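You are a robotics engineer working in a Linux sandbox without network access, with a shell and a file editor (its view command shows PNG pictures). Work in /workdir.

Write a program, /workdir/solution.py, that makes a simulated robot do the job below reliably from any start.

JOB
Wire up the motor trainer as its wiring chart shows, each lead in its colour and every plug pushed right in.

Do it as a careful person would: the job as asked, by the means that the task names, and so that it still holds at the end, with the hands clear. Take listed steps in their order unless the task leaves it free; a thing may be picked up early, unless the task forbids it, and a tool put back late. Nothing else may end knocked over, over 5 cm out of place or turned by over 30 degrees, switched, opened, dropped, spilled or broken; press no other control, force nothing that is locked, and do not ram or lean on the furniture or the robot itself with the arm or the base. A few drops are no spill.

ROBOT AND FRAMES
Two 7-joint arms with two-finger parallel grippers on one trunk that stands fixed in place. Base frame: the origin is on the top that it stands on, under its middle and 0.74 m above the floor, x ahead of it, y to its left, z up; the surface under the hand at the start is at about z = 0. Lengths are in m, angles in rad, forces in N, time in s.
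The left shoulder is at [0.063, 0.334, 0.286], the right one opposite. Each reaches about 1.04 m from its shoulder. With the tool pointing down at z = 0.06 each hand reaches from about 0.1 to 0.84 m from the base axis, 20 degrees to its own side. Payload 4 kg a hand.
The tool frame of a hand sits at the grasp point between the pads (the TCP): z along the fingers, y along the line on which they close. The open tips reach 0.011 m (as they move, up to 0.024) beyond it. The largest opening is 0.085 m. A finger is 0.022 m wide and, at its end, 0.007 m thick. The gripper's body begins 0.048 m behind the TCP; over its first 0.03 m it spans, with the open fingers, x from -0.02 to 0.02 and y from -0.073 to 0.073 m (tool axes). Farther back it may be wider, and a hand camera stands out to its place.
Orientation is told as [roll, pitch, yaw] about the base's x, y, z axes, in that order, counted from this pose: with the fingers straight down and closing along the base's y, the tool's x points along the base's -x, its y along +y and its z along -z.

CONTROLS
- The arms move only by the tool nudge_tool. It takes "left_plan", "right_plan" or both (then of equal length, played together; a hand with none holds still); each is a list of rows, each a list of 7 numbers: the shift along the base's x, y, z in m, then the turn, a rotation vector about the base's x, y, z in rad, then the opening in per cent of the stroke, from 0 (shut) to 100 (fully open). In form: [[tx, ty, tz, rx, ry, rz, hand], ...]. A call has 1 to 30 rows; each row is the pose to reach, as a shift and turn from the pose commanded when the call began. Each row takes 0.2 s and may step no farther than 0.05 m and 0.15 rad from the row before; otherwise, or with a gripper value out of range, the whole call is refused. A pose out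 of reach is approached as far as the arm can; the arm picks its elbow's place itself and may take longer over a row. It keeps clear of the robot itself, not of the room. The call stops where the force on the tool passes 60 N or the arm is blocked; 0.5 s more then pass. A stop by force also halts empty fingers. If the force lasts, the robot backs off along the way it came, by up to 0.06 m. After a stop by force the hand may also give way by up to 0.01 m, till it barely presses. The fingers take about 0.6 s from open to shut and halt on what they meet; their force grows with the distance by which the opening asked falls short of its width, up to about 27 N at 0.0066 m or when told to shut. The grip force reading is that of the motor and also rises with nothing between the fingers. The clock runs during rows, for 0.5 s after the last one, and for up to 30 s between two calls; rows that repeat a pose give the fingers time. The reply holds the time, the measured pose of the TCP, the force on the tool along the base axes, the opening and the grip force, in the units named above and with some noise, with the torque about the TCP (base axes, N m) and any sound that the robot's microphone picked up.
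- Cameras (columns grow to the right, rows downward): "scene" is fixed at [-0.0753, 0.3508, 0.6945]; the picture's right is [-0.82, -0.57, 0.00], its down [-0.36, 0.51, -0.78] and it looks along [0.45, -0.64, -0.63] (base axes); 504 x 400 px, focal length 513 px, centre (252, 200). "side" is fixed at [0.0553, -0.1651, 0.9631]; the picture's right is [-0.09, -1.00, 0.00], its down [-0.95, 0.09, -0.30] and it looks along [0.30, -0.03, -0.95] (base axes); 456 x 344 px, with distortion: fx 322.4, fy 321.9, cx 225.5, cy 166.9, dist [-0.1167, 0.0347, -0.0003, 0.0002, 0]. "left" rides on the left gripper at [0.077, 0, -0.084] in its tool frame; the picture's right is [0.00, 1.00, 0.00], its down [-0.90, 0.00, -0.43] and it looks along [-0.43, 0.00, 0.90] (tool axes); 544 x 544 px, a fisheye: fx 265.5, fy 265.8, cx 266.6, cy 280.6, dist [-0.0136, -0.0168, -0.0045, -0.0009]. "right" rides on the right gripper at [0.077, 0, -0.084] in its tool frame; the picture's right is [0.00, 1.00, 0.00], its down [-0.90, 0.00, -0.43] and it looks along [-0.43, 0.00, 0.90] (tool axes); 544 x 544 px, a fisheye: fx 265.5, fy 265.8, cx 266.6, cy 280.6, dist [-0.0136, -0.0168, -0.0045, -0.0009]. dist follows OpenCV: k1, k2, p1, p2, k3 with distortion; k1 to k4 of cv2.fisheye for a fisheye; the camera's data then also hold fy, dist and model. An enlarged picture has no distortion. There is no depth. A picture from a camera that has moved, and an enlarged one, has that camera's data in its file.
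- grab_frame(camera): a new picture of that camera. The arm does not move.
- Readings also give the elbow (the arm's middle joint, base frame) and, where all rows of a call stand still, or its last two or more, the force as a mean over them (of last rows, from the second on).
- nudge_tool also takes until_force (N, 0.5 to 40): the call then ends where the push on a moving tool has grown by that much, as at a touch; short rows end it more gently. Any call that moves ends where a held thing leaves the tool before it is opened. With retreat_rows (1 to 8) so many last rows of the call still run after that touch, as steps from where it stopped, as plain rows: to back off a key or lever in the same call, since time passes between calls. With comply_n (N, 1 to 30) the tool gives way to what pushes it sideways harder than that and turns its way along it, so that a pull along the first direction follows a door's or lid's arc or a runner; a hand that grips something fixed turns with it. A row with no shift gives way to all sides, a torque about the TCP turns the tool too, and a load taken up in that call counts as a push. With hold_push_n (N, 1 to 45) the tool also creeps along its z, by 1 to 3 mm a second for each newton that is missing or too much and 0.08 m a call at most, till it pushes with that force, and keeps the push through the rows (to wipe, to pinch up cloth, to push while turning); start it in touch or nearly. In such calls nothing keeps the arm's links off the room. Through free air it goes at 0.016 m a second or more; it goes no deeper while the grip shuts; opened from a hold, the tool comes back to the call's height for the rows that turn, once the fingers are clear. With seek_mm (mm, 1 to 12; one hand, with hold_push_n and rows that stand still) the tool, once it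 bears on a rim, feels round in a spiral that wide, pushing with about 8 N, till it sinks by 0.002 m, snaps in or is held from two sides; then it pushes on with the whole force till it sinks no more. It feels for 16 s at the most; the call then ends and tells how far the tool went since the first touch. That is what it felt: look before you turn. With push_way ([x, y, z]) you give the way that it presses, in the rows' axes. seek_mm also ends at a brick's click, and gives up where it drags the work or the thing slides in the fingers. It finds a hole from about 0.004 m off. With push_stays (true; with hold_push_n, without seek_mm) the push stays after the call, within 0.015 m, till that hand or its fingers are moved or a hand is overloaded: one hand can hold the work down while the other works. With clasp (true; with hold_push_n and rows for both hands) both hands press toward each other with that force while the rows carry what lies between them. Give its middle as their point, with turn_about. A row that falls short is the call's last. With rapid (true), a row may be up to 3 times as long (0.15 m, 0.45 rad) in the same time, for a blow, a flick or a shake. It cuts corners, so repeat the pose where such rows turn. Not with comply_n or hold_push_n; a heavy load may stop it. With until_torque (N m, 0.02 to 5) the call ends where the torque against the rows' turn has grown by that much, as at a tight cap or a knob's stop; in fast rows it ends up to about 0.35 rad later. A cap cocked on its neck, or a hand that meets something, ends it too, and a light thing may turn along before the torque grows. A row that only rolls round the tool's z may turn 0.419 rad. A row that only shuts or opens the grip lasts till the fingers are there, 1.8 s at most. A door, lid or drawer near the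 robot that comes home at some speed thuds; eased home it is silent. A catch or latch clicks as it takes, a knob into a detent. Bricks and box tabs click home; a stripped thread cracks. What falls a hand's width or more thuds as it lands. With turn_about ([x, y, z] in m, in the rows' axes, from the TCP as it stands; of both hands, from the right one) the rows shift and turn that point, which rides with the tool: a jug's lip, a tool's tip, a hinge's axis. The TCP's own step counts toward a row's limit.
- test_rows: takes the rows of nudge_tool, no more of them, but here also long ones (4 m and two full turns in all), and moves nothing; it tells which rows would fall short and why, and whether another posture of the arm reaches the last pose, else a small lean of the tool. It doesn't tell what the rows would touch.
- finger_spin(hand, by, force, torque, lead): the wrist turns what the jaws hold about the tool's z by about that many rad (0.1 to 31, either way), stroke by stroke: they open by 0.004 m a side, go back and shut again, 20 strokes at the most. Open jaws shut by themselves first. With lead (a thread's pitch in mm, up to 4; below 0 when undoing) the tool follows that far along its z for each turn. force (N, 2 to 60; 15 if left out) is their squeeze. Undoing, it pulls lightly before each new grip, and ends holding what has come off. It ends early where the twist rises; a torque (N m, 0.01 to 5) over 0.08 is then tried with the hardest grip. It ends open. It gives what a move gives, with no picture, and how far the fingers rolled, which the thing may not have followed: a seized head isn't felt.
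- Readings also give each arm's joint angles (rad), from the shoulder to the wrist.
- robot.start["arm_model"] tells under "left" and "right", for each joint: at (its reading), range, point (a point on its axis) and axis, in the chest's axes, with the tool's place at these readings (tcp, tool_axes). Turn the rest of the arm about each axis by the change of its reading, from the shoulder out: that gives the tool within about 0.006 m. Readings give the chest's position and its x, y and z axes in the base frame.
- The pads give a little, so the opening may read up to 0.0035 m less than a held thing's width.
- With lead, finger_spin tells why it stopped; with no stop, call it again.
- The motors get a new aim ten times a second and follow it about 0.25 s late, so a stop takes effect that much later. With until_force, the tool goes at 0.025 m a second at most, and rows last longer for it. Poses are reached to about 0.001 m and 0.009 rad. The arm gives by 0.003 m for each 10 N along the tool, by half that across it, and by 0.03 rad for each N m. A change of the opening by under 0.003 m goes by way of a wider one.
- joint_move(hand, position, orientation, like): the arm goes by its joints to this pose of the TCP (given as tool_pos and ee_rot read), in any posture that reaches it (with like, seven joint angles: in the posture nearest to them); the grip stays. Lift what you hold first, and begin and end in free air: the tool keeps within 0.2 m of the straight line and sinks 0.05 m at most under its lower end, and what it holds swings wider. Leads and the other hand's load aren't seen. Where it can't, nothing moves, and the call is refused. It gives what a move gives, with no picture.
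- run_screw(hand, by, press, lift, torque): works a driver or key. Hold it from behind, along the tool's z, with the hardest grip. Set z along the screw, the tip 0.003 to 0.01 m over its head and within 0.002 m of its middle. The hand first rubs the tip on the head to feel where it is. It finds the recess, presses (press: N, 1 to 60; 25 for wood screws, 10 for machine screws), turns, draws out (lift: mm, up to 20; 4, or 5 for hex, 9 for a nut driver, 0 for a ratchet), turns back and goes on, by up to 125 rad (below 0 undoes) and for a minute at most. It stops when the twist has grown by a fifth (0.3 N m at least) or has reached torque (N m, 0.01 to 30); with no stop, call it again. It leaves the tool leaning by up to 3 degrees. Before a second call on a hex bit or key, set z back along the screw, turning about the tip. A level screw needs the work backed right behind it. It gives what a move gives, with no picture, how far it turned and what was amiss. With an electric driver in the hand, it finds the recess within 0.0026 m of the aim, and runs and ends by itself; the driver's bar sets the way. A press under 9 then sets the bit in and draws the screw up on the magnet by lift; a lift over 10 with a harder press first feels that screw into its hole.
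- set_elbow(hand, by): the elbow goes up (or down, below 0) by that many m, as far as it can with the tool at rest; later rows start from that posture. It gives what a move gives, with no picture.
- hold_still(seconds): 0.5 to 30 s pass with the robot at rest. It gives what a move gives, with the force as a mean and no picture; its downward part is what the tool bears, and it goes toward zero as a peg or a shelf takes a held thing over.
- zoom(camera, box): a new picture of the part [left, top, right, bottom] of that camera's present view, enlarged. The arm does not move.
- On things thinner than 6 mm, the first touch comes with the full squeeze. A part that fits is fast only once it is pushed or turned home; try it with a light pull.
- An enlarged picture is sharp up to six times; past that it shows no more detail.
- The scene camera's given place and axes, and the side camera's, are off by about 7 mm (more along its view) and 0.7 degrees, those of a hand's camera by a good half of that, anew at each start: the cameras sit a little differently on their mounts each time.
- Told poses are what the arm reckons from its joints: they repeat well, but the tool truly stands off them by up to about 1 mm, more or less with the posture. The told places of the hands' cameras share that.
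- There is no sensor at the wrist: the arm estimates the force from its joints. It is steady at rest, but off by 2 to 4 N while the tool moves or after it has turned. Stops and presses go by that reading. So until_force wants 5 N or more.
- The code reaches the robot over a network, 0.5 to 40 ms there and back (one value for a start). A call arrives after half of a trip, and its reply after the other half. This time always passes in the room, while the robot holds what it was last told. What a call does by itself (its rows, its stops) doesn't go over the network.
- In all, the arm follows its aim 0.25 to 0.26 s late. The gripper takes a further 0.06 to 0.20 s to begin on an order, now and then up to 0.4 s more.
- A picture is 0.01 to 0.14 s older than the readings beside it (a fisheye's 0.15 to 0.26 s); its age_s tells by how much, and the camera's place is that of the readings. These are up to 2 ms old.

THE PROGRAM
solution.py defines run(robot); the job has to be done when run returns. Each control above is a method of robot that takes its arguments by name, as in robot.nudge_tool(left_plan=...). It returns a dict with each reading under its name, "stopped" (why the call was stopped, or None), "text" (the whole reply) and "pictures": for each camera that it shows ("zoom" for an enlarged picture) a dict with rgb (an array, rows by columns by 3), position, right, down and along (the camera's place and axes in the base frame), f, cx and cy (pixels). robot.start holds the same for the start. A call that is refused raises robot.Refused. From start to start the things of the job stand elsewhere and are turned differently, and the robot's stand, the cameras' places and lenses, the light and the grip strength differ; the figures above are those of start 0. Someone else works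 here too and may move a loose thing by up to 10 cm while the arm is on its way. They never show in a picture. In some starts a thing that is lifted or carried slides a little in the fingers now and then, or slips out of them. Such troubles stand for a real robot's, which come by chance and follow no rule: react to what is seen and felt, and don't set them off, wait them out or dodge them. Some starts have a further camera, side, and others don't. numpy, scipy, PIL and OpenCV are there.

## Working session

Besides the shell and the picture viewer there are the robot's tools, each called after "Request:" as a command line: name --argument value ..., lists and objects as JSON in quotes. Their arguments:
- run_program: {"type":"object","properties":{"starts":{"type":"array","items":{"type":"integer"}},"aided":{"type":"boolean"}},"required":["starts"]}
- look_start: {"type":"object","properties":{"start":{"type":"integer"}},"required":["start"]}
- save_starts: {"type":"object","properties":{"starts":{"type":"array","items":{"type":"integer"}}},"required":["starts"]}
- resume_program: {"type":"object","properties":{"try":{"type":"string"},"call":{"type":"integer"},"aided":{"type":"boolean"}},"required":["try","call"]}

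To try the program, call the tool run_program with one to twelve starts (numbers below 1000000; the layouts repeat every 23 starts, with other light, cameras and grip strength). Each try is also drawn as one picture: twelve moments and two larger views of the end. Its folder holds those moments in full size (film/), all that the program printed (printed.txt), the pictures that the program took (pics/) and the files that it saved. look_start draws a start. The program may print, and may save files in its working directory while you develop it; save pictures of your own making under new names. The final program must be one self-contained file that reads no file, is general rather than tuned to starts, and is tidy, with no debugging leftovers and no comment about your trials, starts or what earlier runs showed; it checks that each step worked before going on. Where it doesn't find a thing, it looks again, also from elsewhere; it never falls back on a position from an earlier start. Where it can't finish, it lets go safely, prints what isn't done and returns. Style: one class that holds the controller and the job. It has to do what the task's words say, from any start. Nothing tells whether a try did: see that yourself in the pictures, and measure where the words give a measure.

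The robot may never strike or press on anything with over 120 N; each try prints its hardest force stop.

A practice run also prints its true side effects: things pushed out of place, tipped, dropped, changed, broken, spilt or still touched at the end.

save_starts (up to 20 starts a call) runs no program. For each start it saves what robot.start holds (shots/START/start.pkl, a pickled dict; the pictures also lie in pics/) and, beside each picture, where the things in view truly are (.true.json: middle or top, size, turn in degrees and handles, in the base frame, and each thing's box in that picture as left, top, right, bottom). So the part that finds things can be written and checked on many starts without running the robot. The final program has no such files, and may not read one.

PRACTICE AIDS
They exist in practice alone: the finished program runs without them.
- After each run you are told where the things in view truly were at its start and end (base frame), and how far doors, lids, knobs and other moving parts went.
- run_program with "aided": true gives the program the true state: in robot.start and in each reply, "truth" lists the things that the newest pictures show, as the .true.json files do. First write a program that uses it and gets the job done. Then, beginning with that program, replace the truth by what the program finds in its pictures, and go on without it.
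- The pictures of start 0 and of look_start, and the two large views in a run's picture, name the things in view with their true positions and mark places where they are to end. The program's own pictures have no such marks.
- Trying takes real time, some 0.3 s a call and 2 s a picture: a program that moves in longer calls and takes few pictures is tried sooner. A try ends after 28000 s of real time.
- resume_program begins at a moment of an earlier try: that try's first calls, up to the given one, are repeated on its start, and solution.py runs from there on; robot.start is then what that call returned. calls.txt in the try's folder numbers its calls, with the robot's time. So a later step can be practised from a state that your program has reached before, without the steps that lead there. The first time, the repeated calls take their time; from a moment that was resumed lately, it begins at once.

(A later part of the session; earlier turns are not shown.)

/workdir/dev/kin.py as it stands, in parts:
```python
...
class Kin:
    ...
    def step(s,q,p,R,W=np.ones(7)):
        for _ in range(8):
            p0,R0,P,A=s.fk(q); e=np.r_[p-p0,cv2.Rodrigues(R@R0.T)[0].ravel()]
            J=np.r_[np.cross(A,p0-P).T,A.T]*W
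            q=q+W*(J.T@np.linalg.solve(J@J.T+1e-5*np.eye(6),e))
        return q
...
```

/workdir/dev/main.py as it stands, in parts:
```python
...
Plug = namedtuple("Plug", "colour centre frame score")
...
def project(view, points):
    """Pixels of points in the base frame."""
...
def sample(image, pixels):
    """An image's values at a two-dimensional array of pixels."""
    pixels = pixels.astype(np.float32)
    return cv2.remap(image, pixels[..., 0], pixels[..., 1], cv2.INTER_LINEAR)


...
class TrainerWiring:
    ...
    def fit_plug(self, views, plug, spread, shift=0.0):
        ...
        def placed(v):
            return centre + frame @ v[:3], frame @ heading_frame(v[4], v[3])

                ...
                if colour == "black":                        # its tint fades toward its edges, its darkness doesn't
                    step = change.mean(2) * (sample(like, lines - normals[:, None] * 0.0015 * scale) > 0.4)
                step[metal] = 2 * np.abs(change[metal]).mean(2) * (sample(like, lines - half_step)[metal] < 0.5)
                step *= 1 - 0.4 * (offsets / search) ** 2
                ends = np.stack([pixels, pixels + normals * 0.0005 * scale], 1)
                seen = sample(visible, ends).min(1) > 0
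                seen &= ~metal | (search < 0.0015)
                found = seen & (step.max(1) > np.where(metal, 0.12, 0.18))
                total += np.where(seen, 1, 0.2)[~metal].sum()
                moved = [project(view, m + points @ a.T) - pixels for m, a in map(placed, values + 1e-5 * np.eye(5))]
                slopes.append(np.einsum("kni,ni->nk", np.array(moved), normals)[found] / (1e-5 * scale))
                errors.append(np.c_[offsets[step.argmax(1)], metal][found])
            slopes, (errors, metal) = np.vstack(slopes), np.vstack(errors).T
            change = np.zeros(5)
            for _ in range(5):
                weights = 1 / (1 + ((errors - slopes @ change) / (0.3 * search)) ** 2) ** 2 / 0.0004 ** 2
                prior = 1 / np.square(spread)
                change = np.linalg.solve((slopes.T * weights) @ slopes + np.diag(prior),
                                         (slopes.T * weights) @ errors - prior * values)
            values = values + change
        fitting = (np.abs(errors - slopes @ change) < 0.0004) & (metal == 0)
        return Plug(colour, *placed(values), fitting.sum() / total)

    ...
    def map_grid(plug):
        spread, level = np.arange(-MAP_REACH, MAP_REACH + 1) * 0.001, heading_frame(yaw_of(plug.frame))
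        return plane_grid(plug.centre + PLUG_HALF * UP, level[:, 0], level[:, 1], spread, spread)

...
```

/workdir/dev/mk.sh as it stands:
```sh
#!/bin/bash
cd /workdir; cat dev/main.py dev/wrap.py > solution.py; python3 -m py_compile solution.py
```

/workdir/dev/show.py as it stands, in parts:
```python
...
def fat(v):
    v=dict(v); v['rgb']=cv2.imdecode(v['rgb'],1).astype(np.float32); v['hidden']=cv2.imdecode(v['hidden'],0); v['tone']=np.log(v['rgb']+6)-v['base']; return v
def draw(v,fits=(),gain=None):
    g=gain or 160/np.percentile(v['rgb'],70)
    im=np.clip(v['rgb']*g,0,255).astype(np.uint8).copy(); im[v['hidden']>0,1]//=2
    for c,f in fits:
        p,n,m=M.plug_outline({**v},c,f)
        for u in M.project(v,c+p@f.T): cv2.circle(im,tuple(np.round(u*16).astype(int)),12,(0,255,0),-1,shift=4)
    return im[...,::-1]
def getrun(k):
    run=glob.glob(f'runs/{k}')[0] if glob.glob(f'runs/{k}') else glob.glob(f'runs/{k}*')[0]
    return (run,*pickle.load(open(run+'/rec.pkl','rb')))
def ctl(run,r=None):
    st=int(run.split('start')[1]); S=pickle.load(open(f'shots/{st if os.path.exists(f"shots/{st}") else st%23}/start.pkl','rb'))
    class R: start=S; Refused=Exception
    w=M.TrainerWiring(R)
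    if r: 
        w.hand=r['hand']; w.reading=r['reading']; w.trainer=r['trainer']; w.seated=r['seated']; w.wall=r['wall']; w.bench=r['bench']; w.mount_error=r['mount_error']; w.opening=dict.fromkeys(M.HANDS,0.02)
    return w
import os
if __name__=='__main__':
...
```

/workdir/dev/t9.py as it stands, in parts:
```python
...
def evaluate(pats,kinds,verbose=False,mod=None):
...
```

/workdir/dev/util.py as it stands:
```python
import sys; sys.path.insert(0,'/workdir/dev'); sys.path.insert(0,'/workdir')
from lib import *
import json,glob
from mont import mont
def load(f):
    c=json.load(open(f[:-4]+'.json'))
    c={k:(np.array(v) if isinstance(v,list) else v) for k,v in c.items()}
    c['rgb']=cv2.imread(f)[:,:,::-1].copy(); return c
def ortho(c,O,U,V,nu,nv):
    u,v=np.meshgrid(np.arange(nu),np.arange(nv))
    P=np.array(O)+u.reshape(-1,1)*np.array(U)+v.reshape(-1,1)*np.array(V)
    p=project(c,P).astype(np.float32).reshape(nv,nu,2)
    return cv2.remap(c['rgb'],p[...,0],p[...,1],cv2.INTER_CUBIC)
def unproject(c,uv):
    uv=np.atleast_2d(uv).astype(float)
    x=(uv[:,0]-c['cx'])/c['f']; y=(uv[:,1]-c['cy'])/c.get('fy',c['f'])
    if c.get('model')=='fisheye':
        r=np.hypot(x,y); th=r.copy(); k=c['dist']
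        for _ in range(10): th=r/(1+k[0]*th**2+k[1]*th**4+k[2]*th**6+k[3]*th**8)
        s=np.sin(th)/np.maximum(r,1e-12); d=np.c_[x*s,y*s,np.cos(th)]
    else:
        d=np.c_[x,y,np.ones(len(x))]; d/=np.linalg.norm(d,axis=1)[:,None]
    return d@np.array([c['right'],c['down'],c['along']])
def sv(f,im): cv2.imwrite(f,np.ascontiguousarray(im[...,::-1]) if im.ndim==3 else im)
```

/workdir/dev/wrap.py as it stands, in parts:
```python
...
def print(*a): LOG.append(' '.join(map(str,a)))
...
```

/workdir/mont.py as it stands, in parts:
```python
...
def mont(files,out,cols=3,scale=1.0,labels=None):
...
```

```bash
cd /workdir && grep -n -A140 'blue plug snapped into B' runs/013_start13/log.txt | grep -v -e 'zoom' -e found | cut -d- -f2- | cut -c1-230 | sed -n '2,200p'; sed -i 's#^import os#import os#' dev/show.py
```

```text
   #174 joint l t=273.4 [0.322, -0.0957, 0.2353] [-0.003, 0.0, -0.002] F [1.6, 2.0, -1.5] w 0.0196  ('q', [0.939, 0.511, -0.124, 1.415, 0.063, 1.215, 2.075], [0.93, 0.52, -0.14, 1.41, 0.07, 1.22, 2.06]) 
   #175 nudge l t=274.3 [0.3223, -0.096, 0.2349] [-0.001, 0.0, -0.002] F [0.7, 1.7, -1.4] w 0.0196   
MOVE yellow [-88.0, -115.0] yaw -7 -> A hind 0.81 cost 0.20 ('left', -0.004, 0.0, False, None) 0.1s
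   #179 joint l t=277.3 [0.3845, -0.2117, 0.1645] [0.0, 0.002, -0.004] F [0.2, 2.2, -0.5] w 0.0196  ('q', [0.981, 0.895, -0.119, 0.925, 0.094, 1.326, 2.065], [0.99, 0.89, -0.1, 0.93, 0.08, 1.32, 2.07]) 
   #180 nudge l t=278.2 [0.3845, -0.2113, 0.1646] [-0.002, 0.0, -0.002] F [-0.2, 4.0, -2.0] w 0.0196   
   #182 joint l t=280.3 [0.3923, -0.121, 0.1398] [-0.002, 0.0, 0.005] F [0.4, 0.0, -2.6] w 0.0196  ('q', [0.855, 0.745, -0.145, 1.321, 0.108, 1.082, 2.124], [0.86, 0.75, -0.13, 1.32, 0.1, 1.08, 2.14]) 
   #183 nudge l t=281.2 [0.3922, -0.1212, 0.1392] [0.0, 0.002, 0.007] F [2.5, -0.1, -1.9] w 0.0196   
  fit1 yellow score 1.00 [-88.9, -114.5, 4.5] err [0.6, -1.3, -1.5] yaw -5.7/-6.0 pitch -0.4/0 z [0.0, 0.012]
  fit2 yellow score 0.81 [-89.0, -114.5, 6.9] err [0.5, -1.3, 0.9] yaw -5.6/-6.0 pitch 0.0/0 z [0.0, 0.012]
  WAY 0.56 ('left', -0.004, 0.0, False, None) landing [36.0, -0.0]
   #185 joint l t=283.5 [0.302, -0.2113, 0.1397] [0.003, 0.0, -0.096] F [1.2, 1.9, -1.2] w 0.0196  ('q', [1.147, 0.813, -0.003, 1.169, 0.003, 1.162, 2.087], [1.17, 0.81, 0.04, 1.18, -0.03, 1.16, 2.12]) 
   #186 nudge l t=285.0 [0.338, -0.2143, 0.0728] [0.002, 0.002, -0.096] F [2.6, 3.0, -1.6] w 0.0196   
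   #187 nudge l t=287.0 [0.3382, -0.2145, 0.0501] [0.002, 0.002, -0.096] F [-2.6, -0.6, 2.4] w 0.0196 {'until_force': 6}  ["stopped in row 7 (left hand): the force on the tool changed by as much as was asked; the commanded pose no
setback: the fingers met something beside the plug
   #188 nudge l t=288.1 [0.3388, -0.2143, 0.1385] [0.002, 0.002, -0.096] F [-0.1, -2.9, -1.2] w 0.0196   
   #189 joint l t=289.7 [0.3227, -0.0957, 0.2348] [-0.002, -0.003, 0.0] F [-1.7, -1.8, -1.0] w 0.0196  ('q', [0.977, 0.511, -0.065, 1.415, 0.035, 1.215, 2.098], [0.99, 0.51, -0.04, 1.41, 0.02, 1.22, 2.11]) 
   #190 nudge l t=290.6 [0.3226, -0.0962, 0.2344] [0.002, -0.002, -0.001] F [-2.5, -1.9, -0.6] w 0.0196   
MOVE yellow [-92.0, -169.0] yaw -7 -> M2 hind 1.52 cost 0.43 ('left', -0.004, 0.0, False, None) 0.4s
   #194 joint l t=294.4 [0.3666, -0.2213, 0.164] [0.003, 0.004, 0.602] F [-2.3, -1.2, 0.9] w 0.0196  ('q', [1.084, 0.89, 0.063, 0.93, -0.052, 1.328, 1.506], [1.1, 0.89, 0.09, 0.93, -0.07, 1.32, 1.52]) 
   #195 nudge l t=295.4 [0.3664, -0.2213, 0.1646] [0.002, 0.004, 0.602] F [-1.0, -0.9, 0.3] w 0.0196   
   #197 joint l t=298.3 [0.3867, -0.1743, 0.1397] [0.0, 0.0, 0.003] F [-0.7, -2.4, -0.5] w 0.0196  ('q', [0.965, 0.833, -0.063, 1.133, 0.051, 1.176, 2.112], [0.96, 0.83, -0.07, 1.13, 0.06, 1.18, 2.11]) 
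   #198 nudge l t=299.2 [0.3864, -0.1745, 0.1397] [0.0, 0.0, 0.003] F [-1.8, -3.3, 0.6] w 0.0196   
  fit1 yellow score 1.00 [-95.2, -168.3, 4.8] err [0.4, -1.1, -1.2] yaw -5.4/-6.0 pitch -0.3/0 z [0.0, 0.012]
  fit2 yellow score 1.00 [-95.0, -168.3, 6.0] err [0.7, -1.1, -0.0] yaw -5.4/-6.0 pitch -0.1/0 z [0.0, 0.012]
  WAY 0.40 ('left', -0.004, 0.0, False, None) landing [0.0, 0.0]
   #200 joint l t=301.2 [0.2962, -0.2646, 0.1392] [0.002, -0.005, -0.094] F [0.0, -0.4, -0.4] w 0.0196  ('q', [1.157, 0.937, -0.091, 0.918, 0.082, 1.29, 2.002], [1.16, 0.94, -0.08, 0.92, 0.06, 1.29, 2.01]) 
   #201 nudge l t=302.7 [0.2967, -0.2643, 0.0709] [0.002, -0.004, -0.094] F [-1.6, -2.1, -1.9] w 0.0196   
   #202 nudge l t=305.0 [0.2967, -0.264, 0.0251] [0.002, -0.002, -0.094] F [1.0, 1.3, 2.6] w 0.0196 {'until_force': 6}  
   #203 nudge l t=306.3 [0.2968, -0.2652, 0.0265] [0.002, -0.002, -0.094] F [1.7, 1.3, 2.4] w 0.0121   
  exit [0.0, 0.0]
   #204 nudge l t=309.8 [0.3507, -0.231, 0.0561] [0.002, -0.002, 0.0] F [0.3, 1.9, 2.3] w 0.0121   
   #205 nudge l t=310.9 [0.3507, -0.2313, 0.0565] [0.0, -0.004, 0.0] F [0.3, 1.1, 1.9] w 0.0121   
  held yellow score 0.73 err [0.1, -0.7, -0.1] yaw 0.1/0.0 pitch -0.6/0 z [0.03, 0.042]
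  lineup hole [-0.0, 0.5, 0.1] grip [-3.7, 0.0, 20.5] -> [-3.3, -0.4, 20.6] turn [-0.0, -0.5, -0.1]
   #207 nudge l t=312.2 [0.3592, -0.2304, 0.0565] [-0.002, 0.005, -0.002] F [-1.4, 1.4, 2.5] w 0.0121   
   #208 nudge l t=314.6 [0.3779, -0.2304, 0.0566] [0.002, 0.016, -0.004] F [-9.6, 4.1, 1.6] w 0.0121 {'until_force': 16}  ['heard: snap']
  depth 14.8
   #209 nudge l t=315.3 [0.3778, -0.2304, 0.0564] [-0.002, 0.007, -0.001] F [-1.9, 0.6, 1.0] w 0.0121   
   #210 nudge l t=316.4 [0.379, -0.2299, 0.0565] [-0.002, 0.007, -0.001] F [1.4, -1.5, 0.2] w 0.0201   
   #211 nudge l t=317.5 [0.3795, -0.2306, 0.1397] [-0.003, 0.007, -0.001] F [-0.6, -0.6, -0.1] w 0.0201   
the yellow plug snapped into M2
   #212 joint l t=319.6 [0.3222, -0.0951, 0.2347] [0.002, -0.004, 0.005] F [2.5, -0.7, -2.1] w 0.0201  ('q', [0.962, 0.511, -0.091, 1.415, 0.051, 1.216, 2.077], [0.95, 0.51, -0.1, 1.41, 0.05, 1.22, 2.08]) 
   #213 nudge l t=320.5 [0.3224, -0.0955, 0.2348] [0.002, -0.004, 0.005] F [0.8, 0.9, -0.2] w 0.0201   
MOVE yellow [-43.0, -93.0] yaw 0 -> A hind 0.47 cost 0.55 ('left', -0.01, 0.0, False, None) 0.1s
   #217 joint l t=323.4 [0.4296, -0.1888, 0.1644] [0.0, 0.002, 0.005] F [-0.9, -0.2, 0.9] w 0.0201  ('q', [0.916, 0.909, -0.087, 0.894, 0.07, 1.342, 2.15], [0.92, 0.91, -0.07, 0.89, 0.05, 1.34, 2.16]) 
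   #218 nudge l t=324.3 [0.4294, -0.1887, 0.1647] [-0.002, 0.0, 0.005] F [1.9, -0.5, 0.8] w 0.0201   
   #220 joint l t=326.4 [0.4259, -0.0976, 0.1409] [-0.004, -0.002, 0.005] F [2.1, -0.2, -1.2] w 0.0201  ('q', [0.798, 0.745, -0.115, 1.312, 0.087, 1.086, 2.213], [0.81, 0.75, -0.1, 1.31, 0.08, 1.09, 2.22]) 
   #221 nudge l t=327.4 [0.4257, -0.098, 0.1402] [-0.002, 0.0, 0.005] F [1.1, -0.5, -0.5] w 0.0201   
  fit1 yellow score 0.80 [-45.2, -92.2, 5.7] err [0.2, -0.7, -1.3] yaw 1.1/1.0 pitch 0.1/0 z [0.0, 0.015]
  fit2 yellow score 0.77 [-45.0, -92.3, 7.2] err [0.3, -0.8, 0.1] yaw 0.9/1.0 pitch -0.3/0 z [0.0, 0.015]
  WAY 0.93 ('left', -0.01, 0.0, False, None) landing [0.0, 10.0]
   #223 joint l t=329.7 [0.3406, -0.1891, 0.1398] [-0.002, 0.0, 0.016] F [1.0, -0.1, -0.6] w 0.0201  ('q', [1.011, 0.81, -0.124, 1.185, 0.098, 1.15, 1.99], [1.02, 0.81, -0.11, 1.18, 0.08, 1.15, 2.0]) 
   #224 nudge l t=331.2 [0.3404, -0.1788, 0.0734] [-0.002, 0.002, 0.016] F [1.9, -0.4, 1.2] w 0.0   
   #225 nudge l t=333.2 [0.3402, -0.1788, 0.0407] [-0.002, 0.002, 0.016] F [0.1, 0.4, 0.5] w 0.0 {'until_force': 6}  
   #226 nudge l t=334.1 [0.3406, -0.1874, 0.0404] [0.0, 0.0, 0.016] F [2.0, 3.9, -2.5] w 0.0 {'until_force': 9}  
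   #227 nudge l t=335.4 [0.341, -0.1864, 0.0404] [0.005, 0.0, 0.019] F [1.6, 5.8, -0.9] w 0.0201   
   #228 nudge l t=336.5 [0.3406, -0.1855, 0.0371] [0.003, 0.002, 0.017] F [-1.2, 4.3, 1.5] w 0.0204 {'until_force': 6}  ["stopped in row 3 (left hand): the force on the tool changed by as much as was asked; the commanded pose now 
setback: the fingers met something beside the plug
   #229 nudge l t=337.8 [0.34, -0.1891, 0.1409] [-0.002, 0.0, 0.016] F [-1.3, -2.3, -0.2] w 0.0201   
   #230 joint l t=339.3 [0.3222, -0.0958, 0.2354] [-0.002, -0.002, 0.007] F [-0.6, -2.5, 0.2] w 0.0201  ('q', [0.885, 0.52, -0.213, 1.412, 0.113, 1.218, 2.026], [0.9, 0.52, -0.2, 1.41, 0.1, 1.22, 2.04]) 
   #231 nudge l t=340.2 [0.3223, -0.0962, 0.2347] [0.0, 0.0, 0.007] F [-2.2, -1.0, -0.2] w 0.0201   
MOVE yellow [-41.0, -93.0] yaw 0 -> A hind 0.47 cost 1.73 ('right', -0.016, 0.0, False, None) 0.2s
   #235 nudge l t=342.4 [0.3219, -0.0958, 0.3004] [-0.002, 0.0, 0.007] F [-3.2, -1.4, 0.3] w 0.0201   
   #236 joint l t=345.0 [0.5041, 0.2844, 0.7381] [-0.689, -0.932, 0.698] F [0.0, -2.0, -0.4] w 0.0201  ('q', [0.133, -0.202, 0.019, 1.154, 0.016, 1.098, 2.691], [0.1, -0.2, 0.0, 1.15, 0.0, 1.1, 2.7]) 
   #237 joint r t=347.6 [0.4299, -0.1896, 0.1657] [-0.002, -0.002, 0.0] F [0.4, 0.4, 1.6] w 0.0196  ('q', [0.244, 0.384, -0.155, 1.888, 0.079, 0.873, 2.704], [0.27, 0.38, -0.12, 1.89, 0.06, 0.87, 2.73]) 
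   #238 nudge r t=348.5 [0.4301, -0.1899, 0.1659] [-0.002, -0.002, 0.0] F [0.8, 0.3, 1.4] w 0.0196   
   #240 joint r t=350.8 [0.4192, -0.3185, 0.1424] [0.002, 0.0, -0.597] F [1.1, -0.3, 0.8] w 0.0196  ('q', [0.209, 0.351, 0.234, 2.046, -0.117, 0.757, 2.641], [0.21, 0.35, 0.23, 2.05, -0.12, 0.76, 2.63]) 
   #241 nudge r t=351.7 [0.4192, -0.3185, 0.1424] [0.002, 0.0, -0.597] F [1.2, -0.3, 0.6] w 0.0196   
  fit1 yellow score 0.94 [-43.2, -90.7, 6.1] err [0.9, 1.1, -0.6] yaw 2.3/3.0 pitch -0.3/0 z [0.0, 0.015]
  fit2 yellow score 0.85 [-43.2, -90.5, 3.7] err [1.2, 1.4, -3.1] yaw 3.5/3.0 pitch 5.5/0 z [0.0, 0.015]
  WAY 1.53 ('right', -0.016, 0.0, False, None) landing [-0.0, 5.0]
   #243 joint r t=355.3 [0.337, -0.1856, 0.1402] [-0.004, 0.002, 0.063] F [1.9, 0.8, 1.5] w 0.0196  ('q', [0.133, 0.304, -0.424, 2.166, 0.194, 0.709, 2.515], [0.15, 0.3, -0.4, 2.17, 0.18, 0.7, 2.53]) 
   #244 nudge r t=356.8 [0.3367, -0.1803, 0.0736] [-0.004, 0.002, 0.063] F [0.9, -0.3, 1.2] w 0.0   
   #245 nudge r t=358.7 [0.3366, -0.1807, 0.0409] [-0.004, 0.002, 0.063] F [-0.5, 0.7, 0.3] w 0.0 {'until_force': 6}  
   #246 nudge r t=359.6 [0.3365, -0.1853, 0.0408] [-0.004, 0.002, 0.063] F [0.4, 0.8, -0.6] w 0.0 {'until_force': 9}  
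   #247 nudge r t=360.9 [0.3364, -0.184, 0.0413] [0.0, 0.0, 0.064] F [-0.2, 3.2, -0.8] w 0.0192   
   #248 nudge r t=362.0 [0.3368, -0.1852, 0.029] [-0.004, 0.002, 0.063] F [-1.4, 1.7, 3.2] w 0.0196 {'until_force': 6}  
   #249 nudge r t=363.1 [0.3365, -0.1858, 0.0294] [-0.005, 0.0, 0.061] F [-1.0, 0.9, 2.7] w 0.0124   
  exit [0.0, 8.0]
   #250 nudge r t=366.5 [0.3364, -0.1038, 0.0595] [-0.002, -0.096, 0.002] F [0.3, -0.3, -0.6] w 0.0124   
   #251 nudge r t=367.6 [0.3363, -0.1038, 0.0598] [-0.002, -0.096, 0.003] F [0.2, 0.3, -0.5] w 0.0124   
  held yellow score 0.79 err [4.3, 1.6, -2.8] yaw 1.1/-1.0 pitch -2.8/-5 z [0.029, 0.049]
  lineup hole [-0.0, 0.6, 0.2] grip [-16.4, 0.0, 25.4] -> [-19.8, 1.5, 25.5] turn [-0.1, -2.7, -0.9]
   #253 nudge r t=368.8 [0.3419, -0.1049, 0.0607] [0.0, -0.043, -0.012] F [0.2, -0.2, 0.1] w 0.0124   
   #254 nudge r t=370.9 [0.3502, -0.1056, 0.0602] [-0.002, -0.035, -0.008] F [-0.9, 0.2, 0.8] w 0.0124 {'until_force': 16}  ["stopped in row 8 (right hand): the force on the tool changed by as much as was asked; the commanded pose
   #255 nudge r t=388.0 [0.3558, -0.1037, 0.063] [0.0, -0.038, -0.009] F [-10.4, 4.5, -2.1] w 0.0121 {'seek_mm': 4}  ['the right tool went since the first touch: [0.0054, 0.0012, 0.0024]']
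   #256 nudge r t=389.8 [0.3388, -0.1059, 0.0647] [0.004, -0.049, -0.018] F [0.5, 0.9, -0.7] w 0.0121   
   #257 nudge r t=390.9 [0.3442, -0.1055, 0.0656] [0.007, -0.056, -0.026] F [-0.3, 0.0, -0.9] w 0.0121   
  held yellow score 0.58 err [4.6, 1.4, -9.0] yaw -1.0/-2.0 pitch -7.0/-31 z [0.031, 0.069]
   #259 nudge r t=392.3 [0.3482, -0.105, 0.0673] [0.003, 0.058, -0.017] F [0.0, 0.1, -1.0] w 0.0121   
  held yellow score 0.57 err [4.1, 1.5, -8.8] yaw -1.4/-1.0 pitch -6.7/-24 z [0.033, 0.067]
   #261 nudge r t=393.8 [0.3506, -0.1049, 0.0679] [0.0, 0.166, 0.0] F [-0.9, 0.4, 0.5] w 0.0121   
  held yellow score 0.70 err [7.2, 1.1, -8.2] yaw -0.5/0.0 pitch -4.1/-18 z [0.035, 0.063]
  lineup hole [0.0, 0.0, 0.0] grip [-19.8, 1.5, 25.5] -> [-22.4, 0.9, 23.4] turn [-0.1, -16.3, 1.4]
   #263 nudge r t=395.2 [0.357, -0.105, 0.0687] [0.002, 0.222, 0.0] F [0.0, 2.2, -0.5] w 0.0121   
   #264 nudge r t=396.9 [0.3591, -0.1057, 0.0676] [-0.002, 0.236, 0.008] F [-0.8, -1.4, 0.0] w 0.0121 {'until_force': 16}  ["stopped in row 6 (right hand): the force on the tool changed by as much as was asked; the commanded pose 
   #265 nudge r t=398.6 [0.3623, -0.1057, 0.0642] [-0.005, 0.256, 0.007] F [-18.4, -0.2, -4.6] w 0.0121 {'until_force': 24}  
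   #266 nudge r t=400.3 [0.3523, -0.1052, 0.069] [0.002, 0.227, 0.0] F [-0.4, 0.1, -0.1] w 0.0121   
   #267 nudge r t=401.6 [0.3387, -0.1049, 0.0651] [0.0, 0.227, 0.0] F [-0.2, 0.5, -1.2] w 0.0121   
  held yellow score 0.57 err [6.2, 1.0, -10.7] yaw -0.4/0.0 pitch -4.5/-28 z [0.029, 0.066]
   #269 nudge r t=403.1 [0.3426, -0.1041, 0.0661] [0.002, 0.297, 0.003] F [-0.6, -0.2, -0.5] w 0.0121   
  held yellow score 0.62 err [5.1, 0.8, -9.9] yaw -0.2/0.0 pitch -3.0/-25 z [0.031, 0.064]
  lineup hole [-0.0, 0.3, 0.1] grip [-22.4, 0.9, 23.4] -> [-19.6, 0.8, 23.0] turn [0.1, -6.4, -0.2]
   #271 nudge r t=404.4 [0.3524, -0.1044, 0.0663] [0.003, 0.337, -0.002] F [0.4, 0.7, 0.0] w 0.0121   
   #272 nudge r t=406.9 [0.3642, -0.1046, 0.0647] [0.003, 0.344, 0.005] F [-1.7, -0.3, -1.0] w 0.0121 {'until_force': 16}  ["stopped in row 9 (right hand): the force on the tool changed by as much as was asked; the commanded pose 
   #273 nudge r t=408.6 [0.3683, -0.1045, 0.0617] [0.002, 0.363, 0.005] F [-18.0, 0.4, -6.3] w 0.0121 {'until_force': 24}  
   #274 nudge r t=410.3 [0.3567, -0.1038, 0.0656] [0.007, 0.335, -0.002] F [-0.4, -0.5, -0.6] w 0.0121   
```

```bash
cd /workdir && rm -f v/a.png && cat > dev/t13.py <<'E'
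"""t13.py RUN:n ... : top view and clutter map of the examine that ended at call n"""
from show import *
ims=[];lab=[]
for k,n in [a.split(':') for a in sys.argv[1:]]:
    run,rec,log=getrun(k); R=[r for r in rec if r['n']==int(n)]
    c=[r for r in R if r['kind']=='clutter'][0]; f=[r for r in R if r['kind']=='fit'][0]
    w=ctl(run,c); v=fat(f['views'][0]); p=M.Plug(*c['plug'])
    im=M.sample(draw(v).copy(),M.project(v,w.map_grid(p)))[::-1,::-1]
    cl=c['clutter'][::-1,::-1]
    a=cv2.resize(im,(543,543),interpolation=cv2.INTER_CUBIC); b=cv2.resize((cl*50+(cl>0)*55).astype(np.uint8)[...,None].repeat(3,2),(543,543),interpolation=0)
    for x in (a,b):
        for s in (-1,1): cv2.rectangle(x,(271+s*30,271+12-33),(271+s*51,271+12+33),(0,255,0))
    ims+=[a,b]; lab+=[k+':'+n,'']
mont(ims,'v/a.png',4 if len(ims)>4 else 2,1,lab)
E
python3 dev/t13.py 013_start12:138 013_start16:207 013_start13:184 013_start13:222
```

```text
(no output)
```

View /workdir/v/a.png

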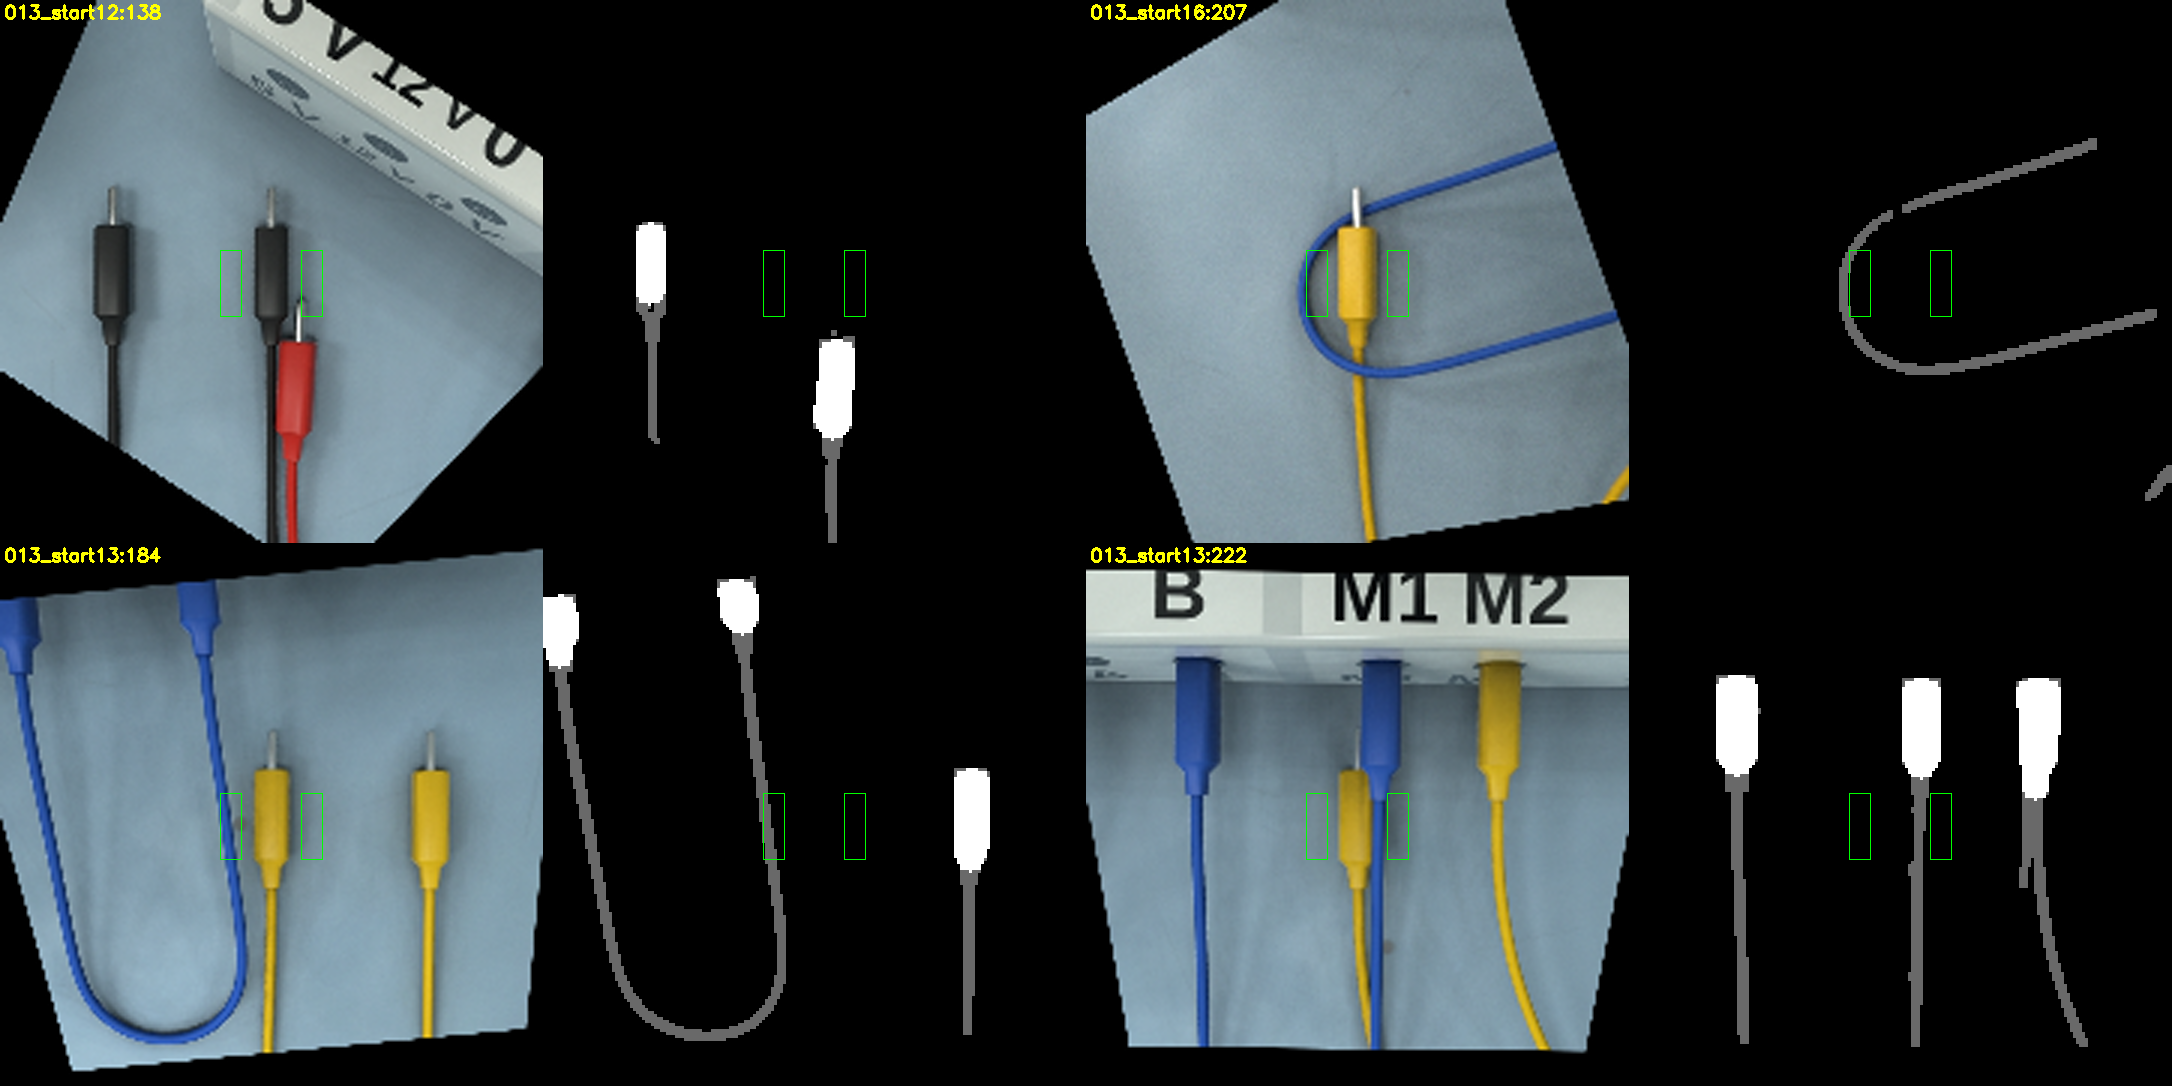

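```bash
cd /workdir && rm -f v/a.png && python3 dev/show.py 013_start13 252 258 262 268
```

```text
(no output)
```

View /workdir/v/a.png

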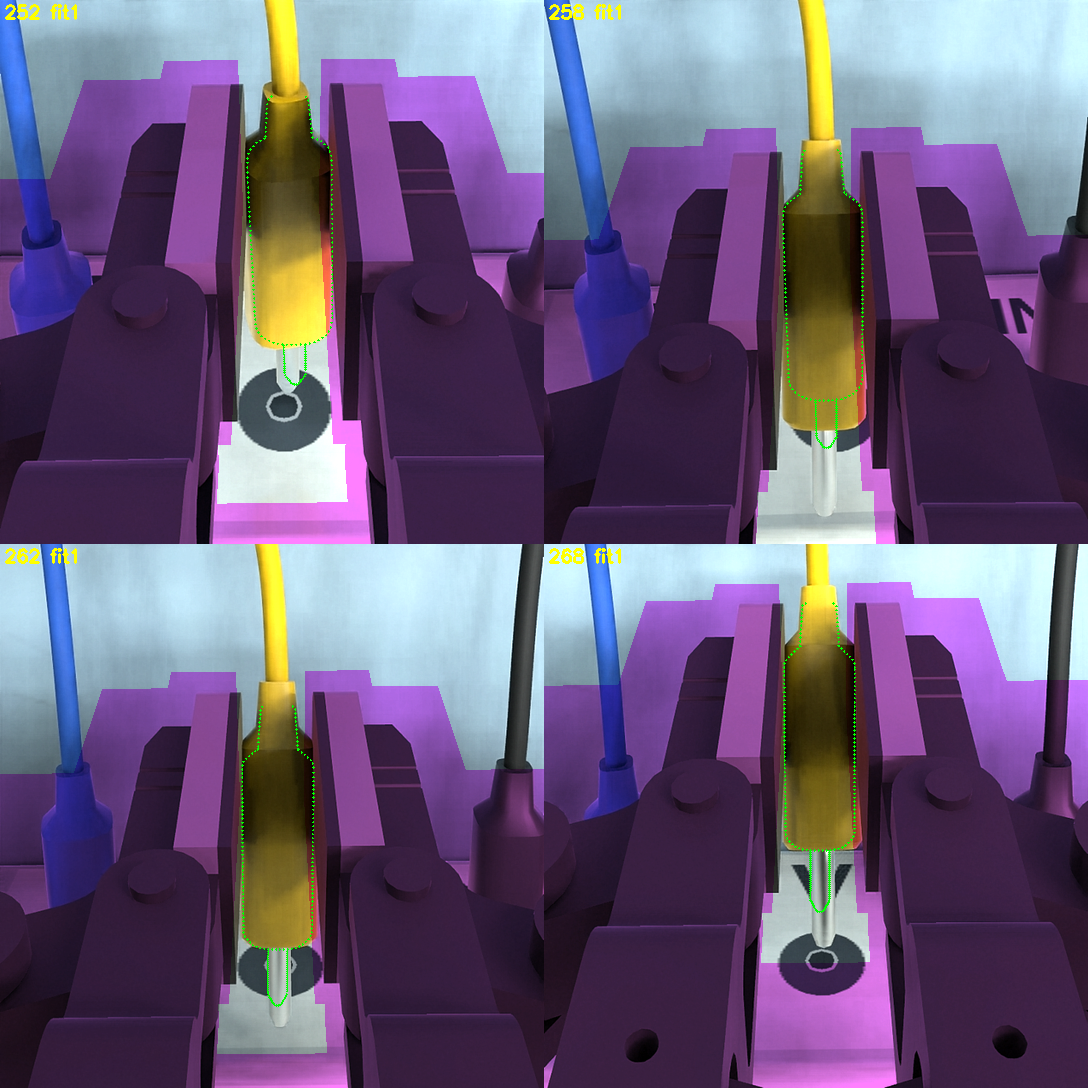

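```bash
cd /workdir && python3 - <<'E'
s=open('dev/main.py').read()
s=s.replace('''                total += np.where(seen, 1, 0.2)[~metal].sum()
''','''                along = np.diff(project(view, [middle, middle + 0.01 * axes[:, 0]]), axis=0)[0]
                worth = np.where(np.abs(normals @ along) > 0.5 * np.linalg.norm(along), 4, 1) * ~metal    # the ends count most
                total += (np.where(seen, 1, 0.2) * worth).sum()
''')
s=s.replace("errors.append(np.c_[offsets[step.argmax(1)], metal][found])","errors.append(np.c_[offsets[step.argmax(1)], worth][found])")
s=s.replace("slopes, (errors, metal) = np.vstack","slopes, (errors, worth) = np.vstack")
s=s.replace('''        fitting = (np.abs(errors - slopes @ change) < 0.0004) & (metal == 0)
        return Plug(colour, *placed(values), fitting.sum() / total)''','''        fitting = np.abs(errors - slopes @ change) < 0.0004
        return Plug(colour, *placed(values), worth[fitting].sum() / total)''')
open('dev/main.py','w').write(s)
E
cat > dev/t14.py <<'E'
from t9 import *
out=evaluate(sys.argv[1].split(','),sys.argv[2].split(','))
for k in sorted(out): print(k,' '.join(f'{r[4]:.2f}'+(f'({r[3]:.0f})' if abs(r[3])>2.5 else '') for r in sorted(out[k],key=lambda r:r[4])))
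E
python3 dev/t14.py '013*' held,lie1,lie2,socket
```

```text
('held', 'black') 12 mean [ 0.7   0.11 -0.41 -0.23  0.68  0.16] sd [0.49 0.8  0.25 0.36 0.05 0.12] minscore 0.61
('held', 'blue') 12 mean [ 0.9   0.2  -0.43 -0.37  0.83  0.16] sd [0.62 0.91 0.37 0.32 0.04 0.12] minscore 0.75
('held', 'red') 12 mean [ 0.79  0.1   0.18 -0.13  0.87  0.16] sd [0.29 0.82 0.31 0.21 0.01 0.12] minscore 0.86
('held', 'yellow') 18 mean [ 2.46  0.9  -2.91  5.73  0.76  0.19] sd [2.2  0.68 4.06 9.18 0.16 0.15] minscore 0.41
('lie1', 'black') 13 mean [ 0.64 -0.18 -0.84 -0.46  1.    0.17] sd [0.64 0.72 0.68 0.66 0.   0.12] minscore 1.0
('lie1', 'blue') 12 mean [ 0.55  0.2  -0.43 -0.27  1.    0.16] sd [0.64 0.84 0.98 0.79 0.   0.12] minscore 1.0
('lie1', 'red') 12 mean [ 0.85  0.31  0.17 -0.34  1.    0.16] sd [0.59 0.71 0.65 0.57 0.   0.12] minscore 1.0
('lie1', 'yellow') 16 mean [ 0.66  0.09 -0.94  0.5   0.98  0.13] sd [0.72 0.89 0.72 1.14 0.04 0.16] minscore 0.85
('lie2', 'black') 13 mean [ 0.61 -0.14  1.04 -0.73  0.92  0.17] sd [0.66 0.69 1.   1.54 0.04 0.12] minscore 0.85
('lie2', 'blue') 12 mean [0.56 0.21 0.3  0.06 0.98 0.16] sd [0.61 0.84 0.6  0.62 0.03 0.12] minscore 0.9
('lie2', 'red') 12 mean [ 0.76  0.31  0.89 -0.18  0.99  0.16] sd [0.57 0.71 0.52 0.95 0.03 0.12] minscore 0.9
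('lie2', 'yellow') 16 mean [0.69 0.1  0.43 0.11 0.92 0.13] sd [0.8  0.92 1.22 1.77 0.09 0.16] minscore 0.76
('socket', 'black') 16 mean [1.3  0.88 0.25 0.12 0.93 0.15] sd [0.82 0.58 0.27 0.14 0.08 0.18] minscore 0.63
('socket', 'blue') 14 mean [1.5  0.97 0.19 0.02 0.86 0.19] sd [0.59 0.59 0.21 0.26 0.1  0.16] minscore 0.67
('socket', 'red') 16 mean [1.12 0.87 0.44 0.22 0.92 0.15] sd [0.72 0.62 0.28 0.15 0.05 0.18] minscore 0.83
('socket', 'yellow') 13 mean [1.47 0.76 0.45 0.15 0.9  0.18] sd [0.72 0.59 0.23 0.36 0.07 0.16] minscore 0.72
('held', 'black') 0.61 0.63 0.63 0.64 0.65 0.66 0.67 0.69 0.71 0.75 0.75 0.75
('held', 'blue') 0.75 0.79 0.79 0.83 0.84 0.84 0.86 0.86 0.86 0.86 0.86 0.87
('held', 'red') 0.86 0.86 0.86 0.86 0.86 0.86 0.87 0.87 0.87 0.88 0.88 0.88
('held', 'yellow') 0.41(24) 0.43(17) 0.52(24) 0.59(22) 0.66(14) 0.69 0.77 0.82 0.84 0.85 0.86 0.86 0.87 0.87 0.87 0.88 0.89 0.91
('lie1', 'black') 1.00 1.00 1.00 1.00 1.00 1.00 1.00 1.00 1.00 1.00 1.00 1.00 1.00
('lie1', 'blue') 1.00 1.00 1.00 1.00 1.00 1.00 1.00 1.00 1.00 1.00 1.00 1.00
('lie1', 'red') 1.00 1.00 1.00 1.00 1.00 1.00 1.00 1.00 1.00 1.00 1.00 1.00
('lie1', 'yellow') 0.85 0.94 0.95 1.00 1.00 1.00 1.00 1.00 1.00 1.00 1.00 1.00 1.00 1.00(3) 1.00 1.00(3)
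('lie2', 'black') 0.85 0.86 0.88 0.90(-4) 0.90 0.91 0.92(-4) 0.92 0.92 0.93 0.96 0.98 1.00
('lie2', 'blue') 0.90 0.96 0.97 0.99 0.99 0.99 0.99 1.00 1.00 1.00 1.00 1.00
('lie2', 'red') 0.90(-3) 1.00 1.00 1.00 1.00 1.00 1.00 1.00 1.00 1.00 1.00 1.00
('lie2', 'yellow') 0.76 0.78 0.82 0.84 0.85(5) 0.85(-3) 0.87(-3) 0.99 1.00 1.00 1.00 1.00 1.00 1.00 1.00 1.00
('socket', 'black') 0.63 0.87 0.90 0.92 0.93 0.94 0.95 0.95 0.95 0.95 0.96 0.97 0.97 0.97 0.97 0.98
('socket', 'blue') 0.67 0.73 0.76 0.80 0.81 0.82 0.85 0.88 0.88 0.93 0.95 0.98 0.98 0.98
('socket', 'red') 0.83 0.84 0.85 0.87 0.89 0.90 0.92 0.93 0.93 0.97 0.97 0.97 0.98 0.98 0.99 0.99
('socket', 'yellow') 0.72 0.86 0.86 0.87 0.87 0.88 0.90 0.91 0.96 0.96 0.97 0.97 0.99
```

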